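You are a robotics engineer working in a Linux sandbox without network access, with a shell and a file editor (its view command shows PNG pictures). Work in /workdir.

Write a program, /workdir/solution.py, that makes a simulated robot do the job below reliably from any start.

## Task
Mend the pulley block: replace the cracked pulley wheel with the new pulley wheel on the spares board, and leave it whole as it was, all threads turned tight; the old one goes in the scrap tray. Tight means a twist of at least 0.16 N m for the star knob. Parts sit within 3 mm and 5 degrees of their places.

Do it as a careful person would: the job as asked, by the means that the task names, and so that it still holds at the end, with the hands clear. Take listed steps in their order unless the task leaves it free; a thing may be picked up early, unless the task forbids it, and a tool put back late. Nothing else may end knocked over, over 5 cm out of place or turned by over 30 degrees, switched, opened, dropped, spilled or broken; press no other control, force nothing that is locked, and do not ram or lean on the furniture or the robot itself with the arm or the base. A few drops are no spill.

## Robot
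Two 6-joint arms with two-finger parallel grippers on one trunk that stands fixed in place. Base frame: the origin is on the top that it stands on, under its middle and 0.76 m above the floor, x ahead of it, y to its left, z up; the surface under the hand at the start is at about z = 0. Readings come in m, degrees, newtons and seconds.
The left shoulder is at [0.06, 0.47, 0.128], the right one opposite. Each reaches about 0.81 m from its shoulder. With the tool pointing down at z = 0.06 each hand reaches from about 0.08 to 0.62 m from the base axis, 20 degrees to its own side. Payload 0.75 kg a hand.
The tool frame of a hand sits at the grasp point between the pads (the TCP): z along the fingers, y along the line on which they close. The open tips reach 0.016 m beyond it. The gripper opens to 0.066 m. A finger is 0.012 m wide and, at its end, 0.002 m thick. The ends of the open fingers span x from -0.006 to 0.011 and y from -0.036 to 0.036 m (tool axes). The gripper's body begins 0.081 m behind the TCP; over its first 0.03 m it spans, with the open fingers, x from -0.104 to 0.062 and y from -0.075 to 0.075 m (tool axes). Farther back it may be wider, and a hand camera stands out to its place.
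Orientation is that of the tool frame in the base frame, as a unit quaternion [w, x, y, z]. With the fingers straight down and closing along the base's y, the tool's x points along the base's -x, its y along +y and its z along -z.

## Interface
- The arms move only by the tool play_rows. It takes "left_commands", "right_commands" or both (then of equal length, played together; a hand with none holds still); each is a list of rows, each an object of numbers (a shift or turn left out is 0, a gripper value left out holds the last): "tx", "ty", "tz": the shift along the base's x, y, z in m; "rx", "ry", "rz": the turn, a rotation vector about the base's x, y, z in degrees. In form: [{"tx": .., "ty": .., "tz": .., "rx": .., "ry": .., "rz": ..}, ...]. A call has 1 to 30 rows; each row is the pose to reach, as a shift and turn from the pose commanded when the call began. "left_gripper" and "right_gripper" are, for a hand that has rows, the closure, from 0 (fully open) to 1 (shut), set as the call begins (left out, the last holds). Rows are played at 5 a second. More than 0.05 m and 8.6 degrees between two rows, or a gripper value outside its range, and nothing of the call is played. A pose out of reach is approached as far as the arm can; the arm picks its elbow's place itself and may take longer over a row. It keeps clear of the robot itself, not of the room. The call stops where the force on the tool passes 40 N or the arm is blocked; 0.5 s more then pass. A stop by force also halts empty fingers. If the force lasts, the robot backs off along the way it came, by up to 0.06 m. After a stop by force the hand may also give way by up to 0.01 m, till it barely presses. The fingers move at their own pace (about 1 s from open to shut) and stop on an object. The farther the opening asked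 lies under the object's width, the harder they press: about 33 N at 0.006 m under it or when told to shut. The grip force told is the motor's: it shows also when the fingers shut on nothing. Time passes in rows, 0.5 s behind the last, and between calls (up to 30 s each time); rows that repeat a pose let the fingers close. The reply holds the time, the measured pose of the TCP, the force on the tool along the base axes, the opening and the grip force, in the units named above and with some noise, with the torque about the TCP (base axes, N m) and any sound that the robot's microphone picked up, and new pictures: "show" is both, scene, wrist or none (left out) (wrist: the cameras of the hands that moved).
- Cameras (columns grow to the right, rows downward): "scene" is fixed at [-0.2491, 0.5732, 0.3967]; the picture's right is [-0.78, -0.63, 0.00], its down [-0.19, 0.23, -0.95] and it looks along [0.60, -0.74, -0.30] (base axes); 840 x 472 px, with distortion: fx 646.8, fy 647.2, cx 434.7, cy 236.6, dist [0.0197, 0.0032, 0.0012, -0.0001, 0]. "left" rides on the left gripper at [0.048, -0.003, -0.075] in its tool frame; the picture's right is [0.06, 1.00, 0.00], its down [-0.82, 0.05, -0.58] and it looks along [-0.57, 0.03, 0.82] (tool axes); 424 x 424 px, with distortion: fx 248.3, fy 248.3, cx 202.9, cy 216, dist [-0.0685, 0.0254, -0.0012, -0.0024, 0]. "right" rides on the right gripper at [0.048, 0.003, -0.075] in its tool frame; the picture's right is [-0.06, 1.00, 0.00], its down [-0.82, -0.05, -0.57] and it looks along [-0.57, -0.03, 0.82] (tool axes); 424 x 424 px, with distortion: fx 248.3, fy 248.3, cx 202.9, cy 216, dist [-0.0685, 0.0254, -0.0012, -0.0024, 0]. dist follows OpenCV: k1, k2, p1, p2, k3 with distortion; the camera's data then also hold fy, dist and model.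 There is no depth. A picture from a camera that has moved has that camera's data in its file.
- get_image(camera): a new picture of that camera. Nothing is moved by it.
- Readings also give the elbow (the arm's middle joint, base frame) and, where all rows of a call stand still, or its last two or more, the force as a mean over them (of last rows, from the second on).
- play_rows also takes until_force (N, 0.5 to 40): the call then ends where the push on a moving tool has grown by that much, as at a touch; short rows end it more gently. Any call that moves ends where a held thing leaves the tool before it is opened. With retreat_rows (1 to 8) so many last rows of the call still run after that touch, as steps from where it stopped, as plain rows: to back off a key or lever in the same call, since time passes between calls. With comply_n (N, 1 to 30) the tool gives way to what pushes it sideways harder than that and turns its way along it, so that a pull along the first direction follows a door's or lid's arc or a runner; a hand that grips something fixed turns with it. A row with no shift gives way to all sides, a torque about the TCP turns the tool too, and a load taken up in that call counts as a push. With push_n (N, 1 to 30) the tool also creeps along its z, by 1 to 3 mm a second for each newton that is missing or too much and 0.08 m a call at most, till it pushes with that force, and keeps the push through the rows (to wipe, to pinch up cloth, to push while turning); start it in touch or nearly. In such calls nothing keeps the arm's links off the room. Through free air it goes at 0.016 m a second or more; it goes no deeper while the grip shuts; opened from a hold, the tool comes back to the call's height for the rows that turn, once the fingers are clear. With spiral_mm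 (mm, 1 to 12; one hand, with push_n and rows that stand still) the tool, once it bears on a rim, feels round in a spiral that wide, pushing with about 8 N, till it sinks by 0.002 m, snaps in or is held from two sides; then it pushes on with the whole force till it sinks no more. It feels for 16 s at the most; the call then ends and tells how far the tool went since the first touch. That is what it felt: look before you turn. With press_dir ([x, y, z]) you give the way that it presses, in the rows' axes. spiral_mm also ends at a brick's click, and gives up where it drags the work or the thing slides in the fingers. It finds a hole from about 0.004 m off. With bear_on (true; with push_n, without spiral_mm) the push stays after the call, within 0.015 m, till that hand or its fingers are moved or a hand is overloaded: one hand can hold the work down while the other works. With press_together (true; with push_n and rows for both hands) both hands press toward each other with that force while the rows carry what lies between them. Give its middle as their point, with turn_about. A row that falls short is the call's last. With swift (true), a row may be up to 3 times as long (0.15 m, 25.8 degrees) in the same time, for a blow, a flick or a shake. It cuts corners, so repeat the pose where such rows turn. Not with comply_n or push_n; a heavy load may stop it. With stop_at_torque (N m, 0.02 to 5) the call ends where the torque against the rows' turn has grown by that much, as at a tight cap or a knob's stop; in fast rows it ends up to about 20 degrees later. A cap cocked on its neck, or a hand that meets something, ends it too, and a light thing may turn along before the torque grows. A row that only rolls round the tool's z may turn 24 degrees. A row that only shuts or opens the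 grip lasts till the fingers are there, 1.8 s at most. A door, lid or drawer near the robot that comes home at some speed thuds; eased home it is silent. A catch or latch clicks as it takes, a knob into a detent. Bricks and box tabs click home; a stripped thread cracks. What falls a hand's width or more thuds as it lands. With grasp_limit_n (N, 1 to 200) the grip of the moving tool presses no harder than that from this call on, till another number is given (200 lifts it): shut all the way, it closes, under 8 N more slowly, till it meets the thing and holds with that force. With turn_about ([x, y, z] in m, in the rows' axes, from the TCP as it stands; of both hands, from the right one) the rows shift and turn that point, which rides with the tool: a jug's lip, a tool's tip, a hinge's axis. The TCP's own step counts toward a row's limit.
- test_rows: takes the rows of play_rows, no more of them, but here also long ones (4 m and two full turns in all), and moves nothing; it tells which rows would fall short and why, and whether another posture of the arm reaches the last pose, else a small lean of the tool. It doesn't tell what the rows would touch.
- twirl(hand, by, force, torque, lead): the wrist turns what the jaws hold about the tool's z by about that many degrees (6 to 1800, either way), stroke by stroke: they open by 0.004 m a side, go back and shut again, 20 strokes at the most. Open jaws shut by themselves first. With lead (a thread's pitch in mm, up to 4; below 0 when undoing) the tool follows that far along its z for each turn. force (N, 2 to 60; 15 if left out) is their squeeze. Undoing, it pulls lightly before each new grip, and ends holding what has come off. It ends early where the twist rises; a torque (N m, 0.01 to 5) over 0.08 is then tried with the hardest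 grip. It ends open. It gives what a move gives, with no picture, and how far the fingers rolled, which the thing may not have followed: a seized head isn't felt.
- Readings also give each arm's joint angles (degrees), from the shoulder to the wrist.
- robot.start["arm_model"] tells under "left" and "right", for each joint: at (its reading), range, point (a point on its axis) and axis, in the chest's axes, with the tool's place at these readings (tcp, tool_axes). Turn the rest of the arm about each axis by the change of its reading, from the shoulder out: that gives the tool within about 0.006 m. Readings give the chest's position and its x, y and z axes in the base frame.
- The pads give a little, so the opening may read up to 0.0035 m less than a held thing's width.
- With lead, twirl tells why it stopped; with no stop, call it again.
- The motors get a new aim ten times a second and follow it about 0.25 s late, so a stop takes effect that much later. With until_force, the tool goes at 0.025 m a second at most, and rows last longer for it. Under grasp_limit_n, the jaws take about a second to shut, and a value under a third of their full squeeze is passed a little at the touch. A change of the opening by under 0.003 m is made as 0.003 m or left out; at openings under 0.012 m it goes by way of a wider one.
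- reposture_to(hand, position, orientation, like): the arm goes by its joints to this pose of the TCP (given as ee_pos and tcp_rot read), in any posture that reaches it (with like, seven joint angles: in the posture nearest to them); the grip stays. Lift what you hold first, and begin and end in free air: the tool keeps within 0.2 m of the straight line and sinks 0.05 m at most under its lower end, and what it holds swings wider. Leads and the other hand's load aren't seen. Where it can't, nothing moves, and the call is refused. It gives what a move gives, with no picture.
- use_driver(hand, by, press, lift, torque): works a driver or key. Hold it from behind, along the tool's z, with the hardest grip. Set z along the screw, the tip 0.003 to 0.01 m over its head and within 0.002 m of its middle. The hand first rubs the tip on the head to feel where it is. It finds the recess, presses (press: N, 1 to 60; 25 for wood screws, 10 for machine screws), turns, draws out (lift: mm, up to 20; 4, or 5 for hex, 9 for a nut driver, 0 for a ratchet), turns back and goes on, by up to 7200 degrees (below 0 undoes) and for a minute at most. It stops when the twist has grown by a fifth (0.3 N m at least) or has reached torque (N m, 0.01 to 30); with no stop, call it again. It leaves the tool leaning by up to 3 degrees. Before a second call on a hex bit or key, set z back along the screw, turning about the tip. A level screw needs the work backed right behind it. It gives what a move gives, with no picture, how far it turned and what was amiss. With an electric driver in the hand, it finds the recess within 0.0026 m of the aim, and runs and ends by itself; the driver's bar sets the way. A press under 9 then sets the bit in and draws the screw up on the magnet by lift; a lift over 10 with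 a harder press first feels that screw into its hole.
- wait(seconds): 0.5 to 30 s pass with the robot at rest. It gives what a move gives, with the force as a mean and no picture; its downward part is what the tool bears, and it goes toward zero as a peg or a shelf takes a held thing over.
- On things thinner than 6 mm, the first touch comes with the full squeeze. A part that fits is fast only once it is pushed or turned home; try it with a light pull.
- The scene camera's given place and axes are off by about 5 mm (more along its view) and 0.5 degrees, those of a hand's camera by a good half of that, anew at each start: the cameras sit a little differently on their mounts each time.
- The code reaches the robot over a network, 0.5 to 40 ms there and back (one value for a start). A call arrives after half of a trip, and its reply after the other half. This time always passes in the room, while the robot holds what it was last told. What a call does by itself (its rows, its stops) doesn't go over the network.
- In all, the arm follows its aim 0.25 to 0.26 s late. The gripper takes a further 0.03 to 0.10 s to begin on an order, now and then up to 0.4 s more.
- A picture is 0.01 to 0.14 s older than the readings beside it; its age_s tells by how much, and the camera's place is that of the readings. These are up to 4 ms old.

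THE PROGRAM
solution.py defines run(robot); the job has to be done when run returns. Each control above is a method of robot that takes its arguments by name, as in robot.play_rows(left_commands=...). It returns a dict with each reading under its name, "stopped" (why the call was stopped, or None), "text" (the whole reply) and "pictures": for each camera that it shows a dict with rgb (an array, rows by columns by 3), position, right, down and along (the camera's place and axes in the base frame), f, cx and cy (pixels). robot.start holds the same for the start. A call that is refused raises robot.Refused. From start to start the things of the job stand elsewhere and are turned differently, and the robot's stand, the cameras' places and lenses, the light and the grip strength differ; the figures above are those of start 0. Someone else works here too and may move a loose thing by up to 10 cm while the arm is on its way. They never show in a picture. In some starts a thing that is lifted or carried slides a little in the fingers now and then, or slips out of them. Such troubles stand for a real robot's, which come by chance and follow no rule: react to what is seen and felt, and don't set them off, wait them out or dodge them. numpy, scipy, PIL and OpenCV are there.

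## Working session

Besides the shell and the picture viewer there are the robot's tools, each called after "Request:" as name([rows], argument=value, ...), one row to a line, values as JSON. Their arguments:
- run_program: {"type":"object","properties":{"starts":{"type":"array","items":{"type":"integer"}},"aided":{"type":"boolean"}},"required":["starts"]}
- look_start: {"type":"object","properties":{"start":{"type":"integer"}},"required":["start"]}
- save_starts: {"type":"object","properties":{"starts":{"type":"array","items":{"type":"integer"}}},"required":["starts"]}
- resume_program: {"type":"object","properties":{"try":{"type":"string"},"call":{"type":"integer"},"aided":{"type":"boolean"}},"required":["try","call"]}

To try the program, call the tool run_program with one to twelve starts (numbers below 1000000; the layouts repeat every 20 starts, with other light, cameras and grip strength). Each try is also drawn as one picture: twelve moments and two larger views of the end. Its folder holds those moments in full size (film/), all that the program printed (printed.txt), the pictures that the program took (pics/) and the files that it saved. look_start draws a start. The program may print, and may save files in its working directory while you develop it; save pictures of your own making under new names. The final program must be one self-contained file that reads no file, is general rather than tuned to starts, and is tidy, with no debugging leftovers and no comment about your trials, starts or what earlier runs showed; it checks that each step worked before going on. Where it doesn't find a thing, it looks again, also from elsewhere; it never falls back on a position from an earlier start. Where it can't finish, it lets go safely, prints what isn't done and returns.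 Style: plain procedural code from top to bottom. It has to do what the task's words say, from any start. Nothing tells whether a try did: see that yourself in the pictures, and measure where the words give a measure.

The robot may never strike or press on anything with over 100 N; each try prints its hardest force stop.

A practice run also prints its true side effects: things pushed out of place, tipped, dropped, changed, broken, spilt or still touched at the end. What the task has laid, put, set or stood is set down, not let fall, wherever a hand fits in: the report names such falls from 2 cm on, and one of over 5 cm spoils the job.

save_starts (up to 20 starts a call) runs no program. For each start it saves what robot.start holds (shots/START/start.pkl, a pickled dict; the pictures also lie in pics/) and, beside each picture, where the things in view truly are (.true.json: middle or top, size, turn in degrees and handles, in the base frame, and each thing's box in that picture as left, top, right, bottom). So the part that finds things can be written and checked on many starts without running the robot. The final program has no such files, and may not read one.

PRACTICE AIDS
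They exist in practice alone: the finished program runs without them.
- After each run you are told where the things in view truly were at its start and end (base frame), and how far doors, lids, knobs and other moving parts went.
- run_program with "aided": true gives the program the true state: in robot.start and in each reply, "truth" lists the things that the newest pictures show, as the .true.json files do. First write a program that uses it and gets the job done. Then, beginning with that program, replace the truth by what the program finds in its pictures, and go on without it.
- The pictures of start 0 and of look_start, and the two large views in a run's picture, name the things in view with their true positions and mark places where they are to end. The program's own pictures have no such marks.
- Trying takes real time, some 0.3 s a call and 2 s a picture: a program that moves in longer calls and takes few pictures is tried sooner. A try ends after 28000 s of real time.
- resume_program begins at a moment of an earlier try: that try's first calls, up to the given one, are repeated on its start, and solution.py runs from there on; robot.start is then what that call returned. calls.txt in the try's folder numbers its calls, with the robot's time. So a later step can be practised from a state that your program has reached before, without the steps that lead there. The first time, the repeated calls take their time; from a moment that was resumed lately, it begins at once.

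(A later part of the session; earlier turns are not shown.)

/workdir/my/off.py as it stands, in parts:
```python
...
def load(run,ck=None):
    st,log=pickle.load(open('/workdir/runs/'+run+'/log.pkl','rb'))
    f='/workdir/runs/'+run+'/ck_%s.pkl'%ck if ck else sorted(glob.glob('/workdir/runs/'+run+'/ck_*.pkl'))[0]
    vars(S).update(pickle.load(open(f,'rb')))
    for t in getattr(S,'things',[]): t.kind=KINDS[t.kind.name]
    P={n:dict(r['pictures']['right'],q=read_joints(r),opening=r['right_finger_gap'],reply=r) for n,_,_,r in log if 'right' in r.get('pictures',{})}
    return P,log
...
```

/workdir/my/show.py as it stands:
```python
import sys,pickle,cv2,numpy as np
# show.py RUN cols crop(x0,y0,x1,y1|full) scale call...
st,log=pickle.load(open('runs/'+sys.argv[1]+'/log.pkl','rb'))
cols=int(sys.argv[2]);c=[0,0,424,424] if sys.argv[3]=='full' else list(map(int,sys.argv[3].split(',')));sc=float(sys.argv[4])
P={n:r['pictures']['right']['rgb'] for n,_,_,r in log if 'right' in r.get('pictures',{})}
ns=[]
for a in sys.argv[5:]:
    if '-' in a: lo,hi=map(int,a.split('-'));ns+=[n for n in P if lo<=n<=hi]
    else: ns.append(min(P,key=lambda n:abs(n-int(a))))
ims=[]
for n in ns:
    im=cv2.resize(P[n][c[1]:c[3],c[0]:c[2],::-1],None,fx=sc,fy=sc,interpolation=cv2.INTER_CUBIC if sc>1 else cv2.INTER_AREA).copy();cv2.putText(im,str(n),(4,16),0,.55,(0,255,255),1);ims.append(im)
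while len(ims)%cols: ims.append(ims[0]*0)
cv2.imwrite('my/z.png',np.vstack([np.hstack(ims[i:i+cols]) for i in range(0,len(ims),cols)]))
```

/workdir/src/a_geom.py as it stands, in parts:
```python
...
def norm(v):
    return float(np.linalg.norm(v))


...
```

```bash
cd /workdir && grep -v '^ *$' runs/014_start0/printed.txt | tail -90 | cut -c1-230
```

```text
 397 > take(cover plate, None, 0)
  397 > locate(cover plate)
   399 find(cover plate, pic, <[164.7 -74.    7.8] y-81 t26.1>, 0.02, 12) -> <[164.8 -74.1   7.7] y-81 t26.2> 101 0.90 true-est [ 1.9  1.4 -0.3] yaw -81.0 tilt 27
  399 > try_to_take(cover plate, 98.98, 0)
   400 grip(0.0508) -> None hand [ -7.4  55.4 200.9] h1 z[0.3 0. ] q7 -22 gap 51.0 F[2.0, 8.1, 3.1] M[-0.27, 0.1, 0.02]
   402 creep(0.05404, 0.002) -> 0.002294 hand [ 2.6 57.9 51.8] h0 z[-0.3  0.1] q7 -21 gap 51.0 F[0.3, 0.8, -7.2] M[0.29, -0.1, -0.04]
   403 find(cover plate, pic, <[164.8 -74.1   7.7] y-81 t26.2>, 0.01) -> <[164.8 -74.2   7.8] y-81 t26.4> 84 0.88 true-est [ 1.9  1.5 -0.4] yaw -81.0 tilt 27
   407 settle(<[162.6 -71.6  38.1] y-81 t180.0>) -> None hand [ 4.2 55.4 38.1] h0 z[-0.2 -0.2] q7 -21 gap 51.0 F[1.4, 1.6, 4.9] M[-0.26, 0.15, -0.02]
   408 creep(0.02711, 0.002) -> 0.001697 hand [ 3.3 55.8 28.8] h-0 z[-0.1 -0.2] q7 -21 gap 50.8 F[0.6, 1.2, 10.2] M[-0.27, -0.15, -0.05]
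   409 grip(0) -> None hand [ 3.4 52.  32.1] h-0 z[ 0.4 -0.7] q7 -21 gap 18.8 F[2.6, -0.2, 15.7] M[-0.36, 0.22, 0.09]
   410 grip(0.0488) -> None hand [ 4.2 59.1 29.1] h0 z[-0.2  0.2] q7 -21 gap 48.4 F[-1.9, -0.1, 10.8] M[-0.28, -0.1, -0.03]
   411 creep(0.03805, 0.004) -> 0.002138 hand [ 3.6 57.7 35.9] h0 z[ 0.  -0.3] q7 -21 gap 49.0 F[0.5, 2.0, -6.3] M[0.3, -0.04, -0.04]
  411 > locate(cover plate)
   413 find(cover plate, pic, <[164.8 -74.2   7.8] y-81 t26.4>, 0.02, 12) -> <[162.7 -73.6   7.9] y-81 t26.3> 102 0.91 true-est [ 1.1  0.9 -0.4] yaw -81.0 tilt 25
  413 > try_to_take(cover plate, 99, 0)
   414 grip(0.0508) -> None hand [ -8.1  52.7 200.6] h-0 z[-0.4 -0.2] q7 -22 gap 51.9 F[1.8, 7.4, -0.3] M[-0.09, 0.11, 0.01]
   416 creep(0.05416, 0.002) -> 0.001913 hand [ 4.3 58.  52.2] h-0 z[-0.1 -0.1] q7 -20 gap 51.9 F[0.3, -0.1, -6.9] M[0.36, -0.05, 0.0]
   417 find(cover plate, pic, <[162.7 -73.6   7.9] y-81 t26.3>, 0.01) -> <[162.3 -74.    8. ] y-81 t26.1> 87 0.94 true-est [ 1.5  1.2 -0.6] yaw -81.0 tilt 25
   423 settle(<[160.1 -71.3  38.3] y-81 t180.0>) -> None hand [ 4.2 57.7 38.2] h0 z[ 0.  -0.1] q7 -21 gap 51.9 F[1.2, 1.2, 4.4] M[-0.26, 0.11, 0.0]
   424 creep(0.02734, 0.002) -> 0.001547 hand [ 4.1 58.  28.9] h0 z[ 0.1 -0.2] q7 -21 gap 51.9 F[0.5, 0.6, 8.8] M[-0.33, -0.06, -0.02]
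   425 grip(0) -> None hand [ 4.3 55.3 31.1] h-0 z[ 0.4 -0.7] q7 -20 gap 18.6 F[2.3, -1.3, 13.2] M[-0.23, 0.13, 0.06]
   426 grip(0.0488) -> None hand [ 5.  62.9 29. ] h-0 z[-0.2  0.2] q7 -20 gap 48.1 F[-3.9, -4.1, 8.4] M[-0.13, -0.06, -0.06]
   427 creep(0.03816, 0.004) -> 0.000841 hand [ 4.6 59.3 37.3] h-0 z[-0.1 -0.2] q7 -20 gap 48.7 F[-0.3, 0.7, -6.8] M[0.33, -0.03, -0.07]
  427 > locate(cover plate)
   429 find(cover plate, pic, <[162.3 -74.    8. ] y-81 t26.1>, 0.02, 12) -> <[157.3 -73.8   5.7] y-81 t19.5> 103 0.92 true-est [2.  1.1 0.5] yaw -81.0 tilt 21
  429 > try_to_take(cover plate, 98.93, 0)
   430 grip(0.0508) -> None hand [ -6.5  56.6 201.3] h0 z[ 0.2 -0.2] q7 -22 gap 51.6 F[-0.5, 0.1, -5.9] M[0.31, -0.13, 0.0]
   432 creep(0.05204, 0.002) -> 0.0009878 hand [ 4.3 62.9 51.1] h-0 z[-0.3  0. ] q7 -20 gap 51.6 F[0.0, 0.6, -7.7] M[0.31, -0.05, -0.01]
   433 find(cover plate, pic, <[157.3 -73.8   5.7] y-81 t19.5>, 0.01) -> <[157.4 -74.2   5.8] y-81 t19.6> 86 0.91 true-est [1.9 1.5 0.4] yaw -81.0 tilt 21
   436 settle(<[155.6 -71.5  36.1] y-81 t180.0>) -> None hand [ 5.2 62.2 35.4] h-0 z[0.1 0.2] q7 -20 gap 51.6 F[1.2, 2.3, 4.4] M[-0.29, 0.11, -0.02]
   437 creep(0.02514, 0.002) -> 0.003741 hand [ 5.5 62.  28.9] h-0 z[ 0.1 -0. ] q7 -20 gap 51.3 F[-0.6, -1.0, 14.1] M[-0.45, -0.2, -0.09]
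   438 grip(0) -> None hand [ 6.3 57.2 29.9] h-0 z[ 0.8 -0.5] q7 -20 gap 19.7 F[4.0, -0.3, 13.7] M[-0.26, 0.08, 0.06]
   439 grip(0.0488) -> None hand [ 7.3 66.6 29.2] h-0 z[0.4 0.3] q7 -20 gap 47.6 F[-5.1, -2.6, 16.3] M[-0.44, -0.29, -0.17]
   440 creep(0.03604, 0.004) -> 0.0002631 hand [ 7.1 63.5 35.8] h0 z[0.2 0. ] q7 -20 gap 48.7 F[0.6, 3.6, -6.1] M[0.29, -0.06, -0.04]
  440 > locate(cover plate)
   442 find(cover plate, pic, <[157.4 -74.2   5.8] y-81 t19.6>, 0.02, 12) -> <[153.7 -73.    0.6] y-81 t0.5> 108 0.96 true-est [ 1.4  1.  -0.6] yaw -81.0 tilt 0
  442 > try_to_take(cover plate, 98.82, 0)
   443 grip(0.0508) -> None hand [ -7.1  59.8 202.7] h0 z[ 0.2 -0.1] q7 -21 gap 51.6 F[-0.5, 0.7, -5.9] M[0.27, -0.06, -0.03]
   445 creep(0.04692, 0.002) -> 0.001416 hand [ 6.4 65.8 45.5] h-0 z[ 0.1 -0.1] q7 -19 gap 51.6 F[-0.3, 0.5, -6.9] M[0.32, -0.16, 0.07]
   446 find(cover plate, pic, <[153.7 -73.    0.6] y-81 t0.5>, 0.01) -> <[153.6 -73.7   0.8] y-81 t0.3> 79 0.84 true-est [ 1.4  1.7 -0.8] yaw -81.0 tilt 0
   450 settle(<[153.1 -70.7  31.1] y-81 t180.0>) -> None hand [ 5.8 65.2 30.5] h-0 z[-0. -0.] q7 -19 gap 51.6 F[0.7, 0.0, 1.9] M[-0.12, 0.13, -0.02]
   451 creep(0.02007, 0.002) -> 0.008606 hand [ 6.2 64.5 28.7] h-1 z[ 0.3 -0.4] q7 -19 gap 51.0 F[-1.5, -2.7, 23.7] M[-0.71, -0.44, -0.21]
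   452 creep(0.03092, 0.004) -> 3.619e-05 hand [ 6.2 65.2 30.9] h-1 z[ 0.2 -0.3] q7 -19 gap 51.6 F[0.4, 0.3, -7.3] M[0.33, -0.03, -0.07]
  452 > locate(cover plate)
   454 find(cover plate, pic, <[153.6 -73.7   0.8] y-81 t0.3>, 0.02, 12) -> <[153.6 -73.3   0.7] y-81 t0.3> 109 0.97 true-est [ 1.4  1.3 -0.7] yaw -81.0 tilt 0
  454 > try_to_take(cover plate, 98.75, 0)
   455 grip(0.0508) -> None hand [ -6.2  64.8 201.4] h-0 z[ 0.1 -0.2] q7 -20 gap 51.6 F[1.0, 2.8, -4.5] M[0.26, -0.04, -0.06]
   457 creep(0.04697, 0.002) -> 0.0001565 hand [ 6.2 65.2 46.8] h-0 z[0. 0.] q7 -19 gap 51.6 F[-0.3, 1.1, -7.0] M[0.3, -0.1, 0.0]
   458 find(cover plate, pic, <[153.6 -73.3   0.7] y-81 t0.3>, 0.01) -> <[153.6 -73.7   0.7] y-81 t0.2> 81 0.86 true-est [ 1.4  1.7 -0.7] yaw -81.0 tilt 0
   461 settle(<[153.1 -70.7  31. ] y-81 t180.0>) -> None hand [ 6.3 64.7 30.1] h-0 z[ 0.1 -0.4] q7 -19 gap 51.6 F[-1.4, -4.0, 1.4] M[0.25, -0.13, 0.03]
   462 creep(0.02004, 0.002) -> 0.008738 hand [ 6.  64.5 28.8] h-0 z[ 0.2 -0.3] q7 -19 gap 51.0 F[-2.2, -4.1, 23.0] M[-0.63, -0.46, -0.19]
   463 creep(0.03097, 0.004) -> -0.0002934 hand [ 6.3 65.1 31.3] h-1 z[ 0.4 -0.2] q7 -19 gap 51.6 F[0.7, 0.0, -6.9] M[0.27, -0.11, 0.03]
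  463 > locate(cover plate)
   465 find(cover plate, pic, <[153.6 -73.7   0.7] y-81 t0.2>, 0.02, 12) -> <[153.6 -73.3   0.6] y-81 t0.2> 110 0.98 true-est [ 1.4  1.3 -0.6] yaw -81.0 tilt 0
  465 > try_to_take(cover plate, 98.8, 0)
   466 grip(0.0508) -> None hand [ -6.7  64.2 201.8] h-0 z[ 0.5 -0.1] q7 -20 gap 51.6 F[0.3, 3.2, -4.8] M[0.29, -0.02, 0.01]
   468 creep(0.04687, 0.002) -> 0.0005578 hand [ 5.8 65.6 46.3] h-0 z[-0.   0.1] q7 -20 gap 51.6 F[0.8, 0.5, -6.9] M[0.28, -0.11, 0.04]
   469 find(cover plate, pic, <[153.6 -73.3   0.6] y-81 t0.2>, 0.01) -> <[153.5 -73.3   0.6] y-81 t0.1> 84 0.89 true-est [ 1.5  1.3 -0.6] yaw -81.0 tilt 0
   472 settle(<[153.1 -70.4  30.9] y-81 t180.0>) -> None hand [ 6.7 65.1 30.6] h-0 z[-0.1 -0.3] q7 -19 gap 51.6 F[1.0, -0.4, 3.9] M[-0.07, 0.09, -0.04]
   473 creep(0.01989, 0.002) -> 0.008961 hand [ 6.8 65.4 28.9] h-1 z[ 0.4 -0.1] q7 -19 gap 51.0 F[-1.7, -3.5, 25.2] M[-0.73, -0.52, -0.2]
   474 creep(0.03087, 0.004) -> 0.0001826 hand [ 6.  65.4 30.7] h-0 z[-0.   0.1] q7 -20 gap 51.6 F[1.8, 3.9, -5.5] M[-0.01, 0.05, -0.04]
Traceback (most recent call last):
  File "solution.py", line 1483, in run
    try: experiment(robot)
         ~~~~~~~~~~^^^^^^^
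  File "solution.py", line 1487, in experiment
    def experiment(robot): job(robot)
                           ~~~^^^^^^^
  File "solution.py", line 1403, in job
    insist(put_on, part)
    ~~~~~~^^^^^^^^^^^^^^
  File "solution.py", line 1390, in insist
    return step(part, *more)
  File "solution.py", line 1455, in g
    try: r=f(*a,**k)
           ~^^^^^^^^
  File "solution.py", line 1366, in put_on
    take_squarely(part)
    ~~~~~~~~~~~~~^^^^^^
  File "solution.py", line 1139, in take_squarely
    take(part, head, lean)
    ~~~~^^^^^^^^^^^^^^^^^^
  File "solution.py", line 1455, in g
    try: r=f(*a,**k)
           ~^^^^^^^^
  File "solution.py", line 1096, in take
    raise Trouble("the %s could not be gripped" % part.kind.name)
<run_path>.Trouble: the cover plate could not be gripped
Trouble('the cover plate could not be gripped')
calls 474 real 598 sim 987.6
```

View /workdir/runs/014_start0/film.png

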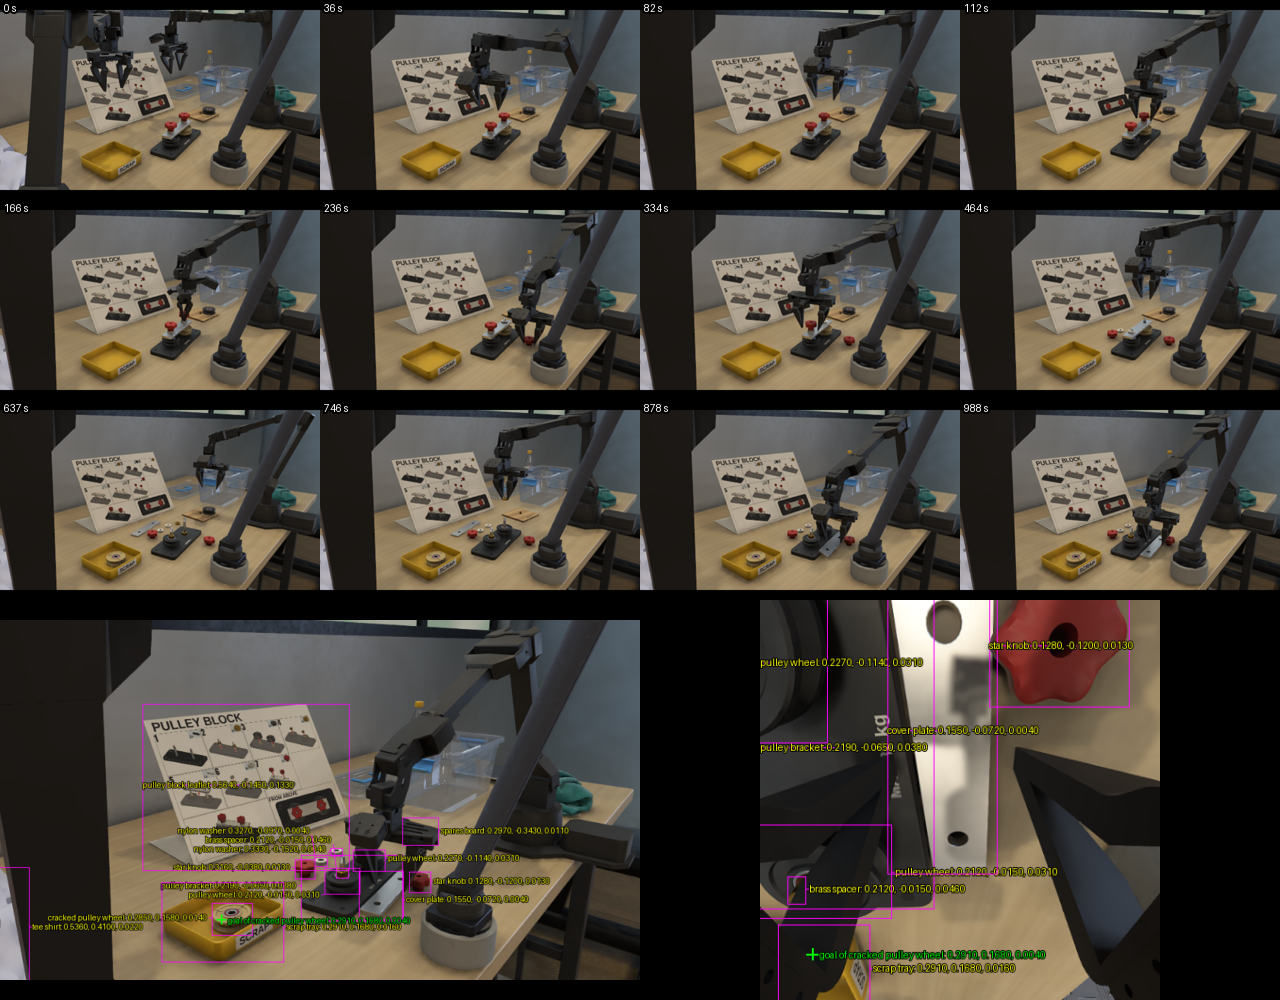

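```bash
cd /workdir && grep -v '^ *$' runs/014_start0/printed.txt | awk '$1>=375 && $1<=398' | cut -c1-230; sed -n 372,400p runs/014_start0/calls.txt | cut -c1-200
```

```text
   376 settle(<[384.2 -81.1  30.3] y-81 t180.0>) -> None hand [ -39.8 -162.9   31.8] h-0 z[-0.1 -0.1] q7 -46 gap 50.5 F[2.8, 2.1, 3.1] M[-0.12, 0.18, -0.01]
   377 creep(0.0193, 0.002) -> 0.001565 hand [ -39.7 -162.5   20.9] h-0 z[-0.  -0.2] q7 -46 gap 50.5 F[1.3, 1.2, 4.7] M[-0.21, 0.22, 0.0]
   378 grip(0) -> None hand [ -40.  -162.3   19.6] h-0 z[-0.2 -0.1] q7 -46 gap 33.1 F[-3.9, -6.2, 4.0] M[0.31, -0.09, 0.02]
   379 creep(0.03558) -> 0.00519 hand [ -39.5 -161.3   30.4] h-0 z[-0.2  0.3] q7 -46 gap 33.1 F[0.7, 1.7, -7.4] M[0.24, -0.24, -0.05]
  380 find(cover plate, pic, <[383.2 -83.6  11. ] y99 t0.6>, 0.008, 6) -> <[383.1 -83.6  10.9] y99 t0.7> 74 0.88 true-est [1.9 3.6 0.1] yaw -81.0 tilt 0
 380 check_hold(cover plate) -> pic <[ 2.6  0.2 19.9] y180 t179.3>
 380 > sight_block()
  382 track_block(pic, 8) -> False <[217.3 -67.1   0. ] y99 t0.0> true ([0.219, -0.065, 0.038], -81.0, 0)
  384 track_block(pic, 8) -> False <[217.3 -67.1   0. ] y99 t0.0> true ([0.219, -0.065, 0.038], -81.0, 0)
  386 track_block(pic, 8) -> False <[217.3 -67.1   0. ] y99 t0.0> true ([0.219, -0.065, 0.038], -81.0, 0)
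  388 track_block(pic, 8) -> True <[218.2 -66.7   0. ] y99 t0.0> true ([0.219, -0.065, 0.038], -81.0, 0)
 388 > fit_on(cover plate)
  388 > line_up(cover plate, 0, [0 0])
    389 STOPPED stopped in row 9 (right hand): the held thing left the tool; the commanded pose is now the measured one
389 > find_dropped(cover plate)
 391 grip(0.066) -> None hand [  2.5  16.2 136.1] h-6 z[-1.   0.3] q7 -20 gap 66.1 F[2.2, 5.0, -2.6] M[-0.13, 0.05, 0.04]
 391 > locate(cover plate)
  393 find(cover plate, pic, <[203.  -70.4   0. ] y93 t0.0>, 0.02, 12) -> None 51 0.51
  393 > search(cover plate, [ 0.2  -0.07  0.  ])
   395 find(cover plate, pic, <[203.  -70.4   0. ] y0 t0.0>, 0.2, 180, 0.0032, 0.4) -> <[165.1 -74.4   8. ] y-81 t26.1> 101 0.90 true-est [ 1.7  1.7 -0.6] yaw -81.0 tilt 27
   397 find(cover plate, pic, <[165.1 -74.4   8. ] y-81 t26.1>, 0.02, 12) -> <[164.7 -74.    7.8] y-81 t26.1> 104 0.93 true-est [ 2.   1.3 -0.4] yaw -81.0 tilt 27
397 > put_on(cover plate)
 397 > take(cover plate, None, 0)
  397 > locate(cover plate)
372 784.8 s play_rows
373 786.9 s play_rows
374 789.0 s play_rows
375 791.2 s play_rows
376 793.3 s play_rows
377 795.2 s play_rows
378 796.8 s play_rows
379 799.7 s play_rows
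380 800.4 s play_rows
381 804.6 s play_rows
382 805.3 s play_rows
383 807.7 s play_rows
384 808.4 s play_rows
385 811.5 s play_rows
386 812.2 s play_rows
387 816.5 s play_rows
388 817.2 s play_rows
389 819.7 s play_rows
390 820.6 s play_rows
391 822.5 s play_rows
392 824.5 s play_rows
393 825.2 s play_rows
394 827.4 s play_rows
395 828.1 s play_rows
396 833.3 s play_rows
397 834.0 s play_rows
398 835.0 s play_rows
399 835.8 s play_rows
400 837.1 s play_rows
```

```bash
cd /workdir && for s in 0 1 3 4 5 6; do echo == $s; grep -E 'STOPPED|TEXT|find_dropped|search' runs/014_start$s/printed.txt | cut -c1-200; done
```

```text
== 0
29 > search(new wheel, [ 0.25 -0.34  0.  ])
33 > search(scrap tray, [0.22 0.13 0.  ])
    389 STOPPED stopped in row 9 (right hand): the held thing left the tool; the commanded pose is now the measured one
389 > find_dropped(cover plate)
  393 > search(cover plate, [ 0.2  -0.07  0.  ])
== 1
28 > search(new wheel, [ 0.26 -0.43  0.  ])
32 > search(scrap tray, [0.23 0.04 0.  ])
   286 > search(scrap tray, [0.26 0.07 0.  ])
    thing.at = search(thing, thing.at[:3, 3]) if at is None else at
  File "solution.py", line 884, in search
== 3
29 > search(new wheel, [ 0.2  -0.35  0.  ])
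33 > search(scrap tray, [0.17 0.12 0.  ])
    549 STOPPED stopped in row 7 (right hand): the torque grew by the amount asked; the commanded pose is now the measured one
    646 STOPPED stopped in row 7 (right hand): the torque grew by the amount asked; the commanded pose is now the measured one
== 4
29 > search(new wheel, [ 0.41 -0.45  0.  ])
33 > search(scrap tray, [0.38 0.02 0.  ])
    523 STOPPED stopped in row 6 (right hand): the torque grew by the amount asked; the commanded pose is now the measured one
    610 STOPPED stopped in row 6 (right hand): the torque grew by the amount asked; the commanded pose is now the measured one
== 5
29 > search(new wheel, [ 0.35 -0.45  0.  ])
33 > search(scrap tray, [0.32 0.02 0.  ])
    547 STOPPED stopped in row 6 (right hand): the torque grew by the amount asked; the commanded pose is now the measured one
    646 STOPPED stopped in row 6 (right hand): the torque grew by the amount asked; the commanded pose is now the measured one
== 6
29 > search(new wheel, [ 0.3  -0.38  0.  ])
33 > search(scrap tray, [0.27 0.09 0.  ])
     341 STOPPED stopped in row 9 (right hand): the force on the tool passed its limit at 45 N (the readings are from after the stop); the commanded pose is now the measured one
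     341 TEXT stops so far: 1, the hardest at 45 N
     342 TEXT stops so far: 1, the hardest at 45 N
     343 TEXT stops so far: 1, the hardest at 45 N
    344 TEXT stops so far: 1, the hardest at 45 N
    345 TEXT stops so far: 1, the hardest at 45 N
    346 TEXT stops so far: 1, the hardest at 45 N
    347 TEXT stops so far: 1, the hardest at 45 N
     348 TEXT stops so far: 1, the hardest at 45 N
    349 TEXT stops so far: 1, the hardest at 45 N
     350 TEXT stops so far: 1, the hardest at 45 N
    351 TEXT stops so far: 1, the hardest at 45 N
    352 TEXT stops so far: 1, the hardest at 45 N
    353 TEXT stops so far: 1, the hardest at 45 N
     354 TEXT stops so far: 1, the hardest at 45 N
    355 TEXT stops so far: 1, the hardest at 45 N
     356 TEXT stops so far: 1, the hardest at 45 N
    357 TEXT stops so far: 1, the hardest at 45 N
    358 TEXT stops so far: 1, the hardest at 45 N
    359 TEXT stops so far: 1, the hardest at 45 N
     360 TEXT stops so far: 1, the hardest at 45 N
    361 TEXT stops so far: 1, the hardest at 45 N
     362 TEXT stops so far: 1, the hardest at 45 N
    363 TEXT stops so far: 1, the hardest at 45 N
     364 TEXT stops so far: 1, the hardest at 45 N
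     365 TEXT stops so far: 1, the hardest at 45 N
     366 TEXT stops so far: 1, the hardest at 45 N
     367 TEXT stops so far: 1, the hardest at 45 N
     368 TEXT stops so far: 1, the hardest at 45 N
     369 TEXT stops so far: 1, the hardest at 45 N
     370 TEXT stops so far: 1, the hardest at 45 N
     371 TEXT stops so far: 1, the hardest at 45 N
   372 TEXT stops so far: 1, the hardest at 45 N
   373 TEXT stops so far: 1, the hardest at 45 N
   374 TEXT stops so far: 1, the hardest at 45 N
    375 TEXT stops so far: 1, the hardest at 45 N
     376 TEXT stops so far: 1, the hardest at 45 N
    377 TEXT stops so far: 1, the hardest at 45 N
    378 TEXT stops so far: 1, the hardest at 45 N
    379 TEXT stops so far: 1, the hardest at 45 N
    380 TEXT stops so far: 1, the hardest at 45 N
    381 TEXT stops so far: 1, the hardest at 45 N
    382 TEXT stops so far: 1, the hardest at 45 N
    383 TEXT stops so far: 1, the hardest at 45 N
    384 TEXT stops so far: 1, the hardest at 45 N
    385 TEXT stops so far: 1, the hardest at 45 N
    386 TEXT stops so far: 1, the hardest at 45 N
    387 TEXT stops so far: 1, the hardest at 45 N
     388 TEXT stops so far: 1, the hardest at 45 N
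    389 TEXT stops so far: 1, the hardest at 45 N
     390 TEXT stops so far: 1, the hardest at 45 N
    391 TEXT stops so far: 1, the hardest at 45 N
     392 TEXT stops so far: 1, the hardest at 45 N
     393 TEXT stops so far: 1, the hardest at 45 N
     394 TEXT stops so far: 1, the hardest at 45 N
     395 TEXT stops so far: 1, the hardest at 45 N
     396 TEXT stops so far: 1, the hardest at 45 N
     397 TEXT stops so far: 1, the hardest at 45 N
     398 TEXT stops so far: 1, the hardest at 45 N
     399 TEXT stops so far: 1, the hardest at 45 N
   400 TEXT stops so far: 1, the hardest at 45 N
   401 TEXT stops so far: 1, the hardest at 45 N
   402 TEXT stops so far: 1, the hardest at 45 N
    403 TEXT stops so far: 1, the hardest at 45 N
     404 TEXT stops so far: 1, the hardest at 45 N
    405 TEXT stops so far: 1, the hardest at 45 N
    406 TEXT stops so far: 1, the hardest at 45 N
    407 TEXT stops so far: 1, the hardest at 45 N
    408 TEXT stops so far: 1, the hardest at 45 N
    409 TEXT stops so far: 1, the hardest at 45 N
    410 TEXT stops so far: 1, the hardest at 45 N
    411 TEXT stops so far: 1, the hardest at 45 N
    412 TEXT stops so far: 1, the hardest at 45 N
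    413 TEXT stops so far: 1, the hardest at 45 N
    414 TEXT stops so far: 1, the hardest at 45 N
    415 TEXT stops so far: 1, the hardest at 45 N
     416 TEXT stops so far: 1, the hardest at 45 N
    417 TEXT stops so far: 1, the hardest at 45 N
     418 TEXT stops so far: 1, the hardest at 45 N
    419 TEXT stops so far: 1, the hardest at 45 N
     420 TEXT stops so far: 1, the hardest at 45 N
     421 TEXT stops so far: 1, the hardest at 45 N
     422 TEXT stops so far: 1, the hardest at 45 N
     423 TEXT stops so far: 1, the hardest at 45 N
     424 TEXT stops so far: 1, the hardest at 45 N
     425 TEXT stops so far: 1, the hardest at 45 N
     426 TEXT stops so far: 1, the hardest at 45 N
     427 TEXT stops so far: 1, the hardest at 45 N
   428 TEXT stops so far: 1, the hardest at 45 N
   429 TEXT stops so far: 1, the hardest at 45 N
   430 TEXT stops so far: 1, the hardest at 45 N
   431 TEXT stops so far: 1, the hardest at 45 N
   432 TEXT stops so far: 1, the hardest at 45 N
   433 TEXT stops so far: 1, the hardest at 45 N
   434 TEXT stops so far: 1, the hardest at 45 N
   435 TEXT stops so far: 1, the hardest at 45 N
   436 TEXT stops so far: 1, the hardest at 45 N
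    437 TEXT stops so far: 1, the hardest at 45 N
     438 TEXT stops so far: 1, the hardest at 45 N
    439 TEXT stops so far: 1, the hardest at 45 N
    440 TEXT stops so far: 1, the hardest at 45 N
    441 TEXT stops so far: 1, the hardest at 45 N
    442 TEXT stops so far: 1, the hardest at 45 N
   443 TEXT stops so far: 1, the hardest at 45 N
   444 TEXT stops so far: 1, the hardest at 45 N
    445 TEXT stops so far: 1, the hardest at 45 N
    446 TEXT stops so far: 1, the hardest at 45 N
    447 TEXT stops so far: 1, the hardest at 45 N
    448 TEXT stops so far: 1, the hardest at 45 N
    449 TEXT stops so far: 1, the hardest at 45 N
    450 TEXT stops so far: 1, the hardest at 45 N
    451 TEXT stops so far: 1, the hardest at 45 N
    452 TEXT stops so far: 1, the hardest at 45 N
    453 TEXT stops so far: 1, the hardest at 45 N
```

```bash
cd /workdir && python3 - <<'E'
import pickle
st,log=pickle.load(open('runs/014_start0/log.pkl','rb'))
for n,name,k,r in log[377:391]:
    print(n,len(k.get('right_commands',[])),r['right_ee_pos'],r['right_finger_gap'],r['right_finger_force'],r['right_ft_force'],[ (x['centre'],x['yaw'],x['tilt']) for x in (r['truth']['things'] if isinstance(r['truth'],dict) else r['truth']) if x['name']=='cover plate'] if 'truth' in r else '')
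print(log[388][3]['text'][:1500])
E
python3 my/show.py 014_start0 4 full 0.75 380-397; grep -v '^ *$' runs/014_start6/printed.txt | grep -v 'stops so far' | awk '$1>=322 && $1<=350' | cut -c1-230
```

```text
378 3 [0.383, -0.0751, 0.0199] 0.0331 32.7 [-3.9, -6.2, 4.0] [([0.386, -0.081, 0.004], -81.0, 0)]
379 12 [0.3819, -0.0747, 0.0307] 0.0331 33.0 [0.7, 1.7, -7.4] [([0.384, -0.08, 0.015], -81.0, 0)]
380 1 [0.3821, -0.0746, 0.0311] 0.0331 32.9 [0.6, 1.8, -7.1] [([0.385, -0.08, 0.015], -81.0, 0)]
381 18 [0.222, -0.1111, 0.1615] 0.0331 33.0 [6.0, 11.9, 1.2] [([0.227, -0.117, 0.145], -81.0, 0)]
382 1 [0.2219, -0.1112, 0.1616] 0.0331 33.2 [6.1, 11.6, 0.8] [([0.227, -0.117, 0.146], -81.0, 0)]
383 8 [0.1514, -0.1115, 0.1998] 0.0331 32.9 [1.2, 1.7, -7.3] [([0.157, -0.118, 0.184], -81.0, 0)]
384 1 [0.1514, -0.1114, 0.2001] 0.0331 32.6 [1.4, 1.7, -5.5] [([0.157, -0.118, 0.184], -81.0, 0)]
385 10 [0.2609, -0.0955, 0.2399] 0.0331 32.8 [-7.0, -10.5, -7.3] [([0.267, -0.101, 0.224], -51.0, 0)]
386 1 [0.261, -0.0954, 0.24] 0.0331 33.5 [-5.4, -10.4, -7.9] [([0.267, -0.101, 0.224], -51.0, 0)]
387 17 [0.1135, -0.0778, 0.2224] 0.0331 32.8 [3.2, 13.9, 2.9] [([0.118, -0.083, 0.202], -121.0, 0)]
388 1 [0.1135, -0.0779, 0.2224] 0.0331 32.7 [2.5, 12.2, 2.8] [([0.118, -0.083, 0.202], -121.0, 0)]
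389 16 [0.1998, -0.0619, 0.1352] 0.0 21.2 [0.3, -1.6, -2.7] [([0.165, -0.073, 0.011], -81.0, 27)]
390 2 [0.1988, -0.0615, 0.1356] 0.0 21.8 [1.6, 1.5, -4.0] [([0.165, -0.073, 0.011], -81.0, 27)]
391 3 [0.1985, -0.0612, 0.1362] 0.0661 0.0 [2.2, 5.0, -2.6] [([0.165, -0.073, 0.011], -81.0, 27)]
time_s: 819.7
left_ee_pos: [0.2986, 0.4197, 0.2871]
left_tcp_rot: [-0.002, 0.001, 1.0, -0.003]
left_ft_force: [-0.3, 0.2, 0.1]
left_moment: [0.0, 0.04, 0.06]
left_finger_gap: 0.0661
left_finger_force: 0.1
left_joint angles: [11.5, -20.6, 0.0, 99.6, 0.4, 101.2, 11.5]
left_elbow: [0.0111, 0.4799, 0.43]
right_ee_pos: [0.1998, -0.0619, 0.1352]
right_tcp_rot: [0.001, 0.71, -0.704, -0.01]
right_ft_force: [0.3, -1.6, -2.7]
right_moment: [0.35, -0.09, 0.01]
right_finger_gap: 0.0
right_finger_force: 21.2
right_joint angles: [70.6, 15.5, 0.0, 87.2, 1.1, 77.0, -20.2]
right_elbow: [0.106, -0.3401, 0.401]
right joints allow a turn about the tool's z of: [190.0, -150.0]
chest position: [-0.0001, 0.0002, 0.1279]
chest axes: [[1.0, 0.0, 0.0], [0.0, 1.0, 0.0], [0.0, 0.0, 1.0]]
stopped in row 9 (right hand): the held thing left the tool; the commanded pose is now the measured one
   322 creep(0.06435, 0.002) -> 0.0006686 hand [-217.3   56.3   63.7] h-13 z[-9.5  2.4] q7 -24 gap 64.0 F[0.7, -0.5, -8.5] M[0.21, -0.11, -0.01]
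   323 find(new wheel, pic, <[ 208.  -329.1    6. ] y1 t16.0>, 0.01) -> <[ 207.9 -329.     6.6] y1 t16.0> 100 0.93 true-est [-3.5 -4.2  1.8] yaw 160.0 tilt 16
   327 settle(<[ 206.8 -323.2   49. ] y-106 t170.0>) -> None hand [-215.8   54.8   48.1] h-14 z[-9.9  2.2] q7 -23 gap 64.0 F[0.3, -0.9, 3.1] M[0.13, -0.03, -0.01]
   328 creep(0.02597, 0.002) -> 0.0005171 hand [-215.5   55.1   26.5] h-13 z[-9.7  2.2] q7 -22 gap 64.0 F[2.0, 1.4, 5.6] M[-0.16, 0.17, -0.03]
   329 grip(0) -> None hand [-215.6   55.3   26.2] h-13 z[-9.7  2.2] q7 -22 gap 59.2 F[2.3, 2.9, 9.7] M[-0.12, 0.24, -0.09]
   330 creep(0.04219) -> -0.0003599 hand [-216.5   56.9   42.5] h-13 z[-9.6  2.4] q7 -23 gap 59.2 F[-0.2, -0.7, -10.1] M[0.15, -0.21, 0.08]
  331 find(new wheel, pic, <[ 205.9 -329.4   23.1] y73 t15.7>, 0.008, 6) -> <[ 206.2 -329.5   23.6] y73 t15.6> 81 0.79 true-est [-3.8 -3.7  0.8] yaw 161.0 tilt 16
 331 check_hold(new wheel) -> pic <[ 2.  -2.9 19.8] y-179 t163.2>
 331 > park(new wheel)
  331 free_spot(new wheel) -> <[  10. -160.    0.] y88 t0.0> 
   333 find(new wheel, pic, <[  10.6 -160.9   50.5] y88 t0.1>, 0.008, 6) -> <[  10.6 -160.8   50.4] y88 t0.2> 82 0.81 true-est [-0.6 -1.1  0.6] yaw 175.0 tilt 1
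  333 check_hold(new wheel) -> pic <[ 2.  -3.  19.8] y-179 t163.2>
  333 > lower(new wheel, <[  12.3 -155.7   19.5] y-89 t163.2>, 0)
   335 creep(0.01804, 0.002) -> 0.007483 hand [-55.8 256.2  25.5] h3 z[-7.1 15.1] q7 -12 gap 59.2 F[3.5, -4.0, 29.8] M[-0.41, -0.85, -0.15]
   336 creep(0.04954, 0.004) -> 0.001839 hand [-60.2 255.4  47.7] h3 z[-8.1 14.9] q7 -11 gap 59.2 F[0.8, -0.4, -7.6] M[0.0, 0.09, -0.01]
  336 free_spot(new wheel) -> <[ 280. -495.    0.] y88 t0.0> 
   339 find(new wheel, pic, <[ 280.7 -495.8   51.7] y87 t0.4>, 0.008, 6) -> <[ 280.7 -495.7   51.7] y87 t0.4> 75 0.74 true-est [-5.6 -4.3  0.3] yaw 174.0 tilt 1
  339 check_hold(new wheel) -> pic <[ 1.9 -3.  19.8] y-179 t163.1>
  339 > lower(new wheel, <[ 282.4 -490.8   19.5] y-89 t163.1>, 0)
     341 STOPPED stopped in row 9 (right hand): the force on the tool passed its limit at 45 N (the readings are from after the stop); the commanded pose is now the measured one
   341 creep(0.01805, 0.002) -> 0.006931 hand [-380.2  -29.1   25. ] h3 z[-7.6 14.7] q7 -85 gap 59.2 F[0.1, 3.0, 5.6] M[-0.59, -0.45, 0.17]
   342 grip(0.0682) -> None hand [-380.2  -27.5   25.8] h3 z[-7.6 15. ] q7 -85 gap 64.0 F[-2.7, 1.8, 11.5] M[-0.29, -0.33, 0.17]
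   343 creep(0.04984, 0.004) -> 0.002655 hand [-379.9  -26.6   47.2] h4 z[-7.4 14.9] q7 -87 gap 66.1 F[-0.8, 0.7, -8.6] M[-0.03, -0.25, 0.08]
  343 > locate(new wheel)
   345 find(new wheel, pic, <[ 281.7 -495.2    0. ] y88 t0.0>, 0.02, 12) -> <[ 277.3 -495.2   -0.2] y88 t0.0> 92 0.85 true-est [-5.3 -3.8  0.2] yaw 176.0 tilt 0
 345 > take(new wheel)
  345 > locate(new wheel)
   347 find(new wheel, pic, <[ 277.3 -495.2   -0.2] y88 t0.0>, 0.02, 12) -> <[ 277.4 -495.7   -0.3] y88 t0.1> 88 0.81 true-est [-5.4 -3.4  0.3] yaw 176.0 tilt 0
  347 > try_to_take(new wheel, 87.72, 0)
   348 grip(0.0732) -> None hand [-382.3  -23.3  136.8] h0 z[ 0.  -0.5] q7 -95 gap 66.1 F[5.7, 0.1, 0.0] M[-0.11, -0.27, 0.01]
   350 creep(0.0583, 0.002) -> 0.0003871 hand [-382.8  -20.    57.9] h0 z[0.3 0.3] q7 -95 gap 66.1 F[-0.2, -0.1, -7.3] M[-0.06, -0.24, 0.02]
```

View /workdir/my/z.png

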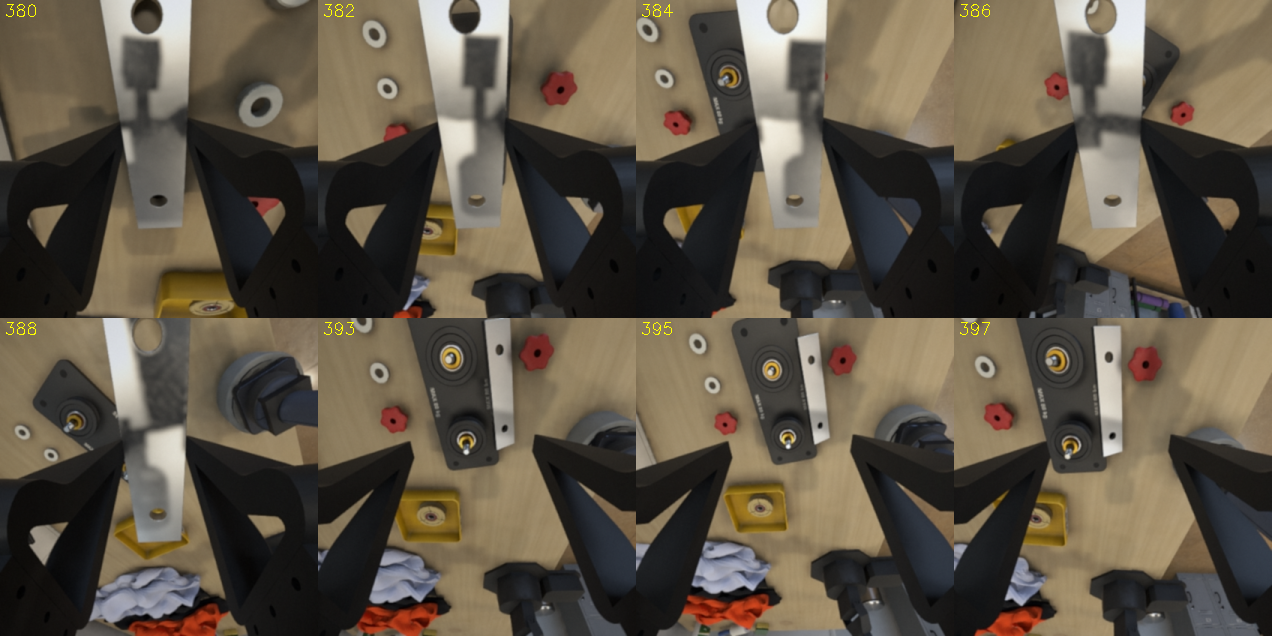

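```bash
cd /workdir && cat > my/ev.py <<'E'
import sys,pickle,numpy as np
from scipy.spatial.transform import Rotation as R
np.set_printoptions(precision=1,suppress=True,linewidth=200)
# lists slides in the fingers and moves of things that are away from the hand
for run in sys.argv[1:]:
    st,log=pickle.load(open('runs/'+run+'/log.pkl','rb'));print('==',run)
    last={};rel=None;prev=None
    for n,_,k,r in log:
        t=r.get('truth',[]);t=t['things'] if isinstance(t,dict) else t
        w,x,y,z=r['right_tcp_rot'];rot=R.from_quat([x,y,z,w]).as_matrix();p=np.array(r['right_ee_pos'])
        holding=r['right_finger_force']>10 and r['right_finger_gap']>0.01
        near=sorted(t,key=lambda x:np.linalg.norm(x['centre']-p-rot[:,2]*.012))
        if holding and near:
            c=rot.T@(near[0]['centre']-p)*1000
            if rel is not None and rel[0]==near[0]['name'] and (abs(c-rel[1])>[2.8,2.8,2.3]).any() and np.linalg.norm(p-prev)>.003: print(n,'slide',near[0]['name'],rel[1],'->',c,'tilt',near[0]['tilt'],'z %.3f'%p[2])
            rel=(near[0]['name'],c)
        else: rel=None
        if r.get('stopped') and 'torque' not in r['stopped']: print(n,r['stopped'][:90])
        names={}
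        for x in t: names.setdefault(x['name'],[]).append(x)
        for name,xs in names.items():
            old=last.get(name,[])
            if len(old)==len(xs):
                for x in xs:
                    o=min(old,key=lambda o:np.linalg.norm(np.subtract(o['centre'],x['centre'])))
                    d=np.subtract(x['centre'],o['centre'])
                    if np.linalg.norm(d)>.008 and np.linalg.norm(x['centre']-p)>.06: print(n,'moved',name,o['centre'],o.get('yaw'),'->',x['centre'],x.get('yaw'),x.get('tilt'),'hand',p*1000)
            if len(xs)>=len(old): last[name]=xs
        prev=p
E
python3 my/ev.py 014_start0 014_start1 014_start3 014_start4 014_start5 014_start6 2>&1 | cut -c1-200 | head -70
```

```text
== 014_start0
Traceback (most recent call last):
  File "/workdir/my/ev.py", line 12, in <module>
    near=sorted(t,key=lambda x:np.linalg.norm(x['centre']-p-rot[:,2]*.012))
  File "/workdir/my/ev.py", line 12, in <lambda>
    near=sorted(t,key=lambda x:np.linalg.norm(x['centre']-p-rot[:,2]*.012))
                                              ~^^^^^^^^^^
KeyError: 'centre'
```

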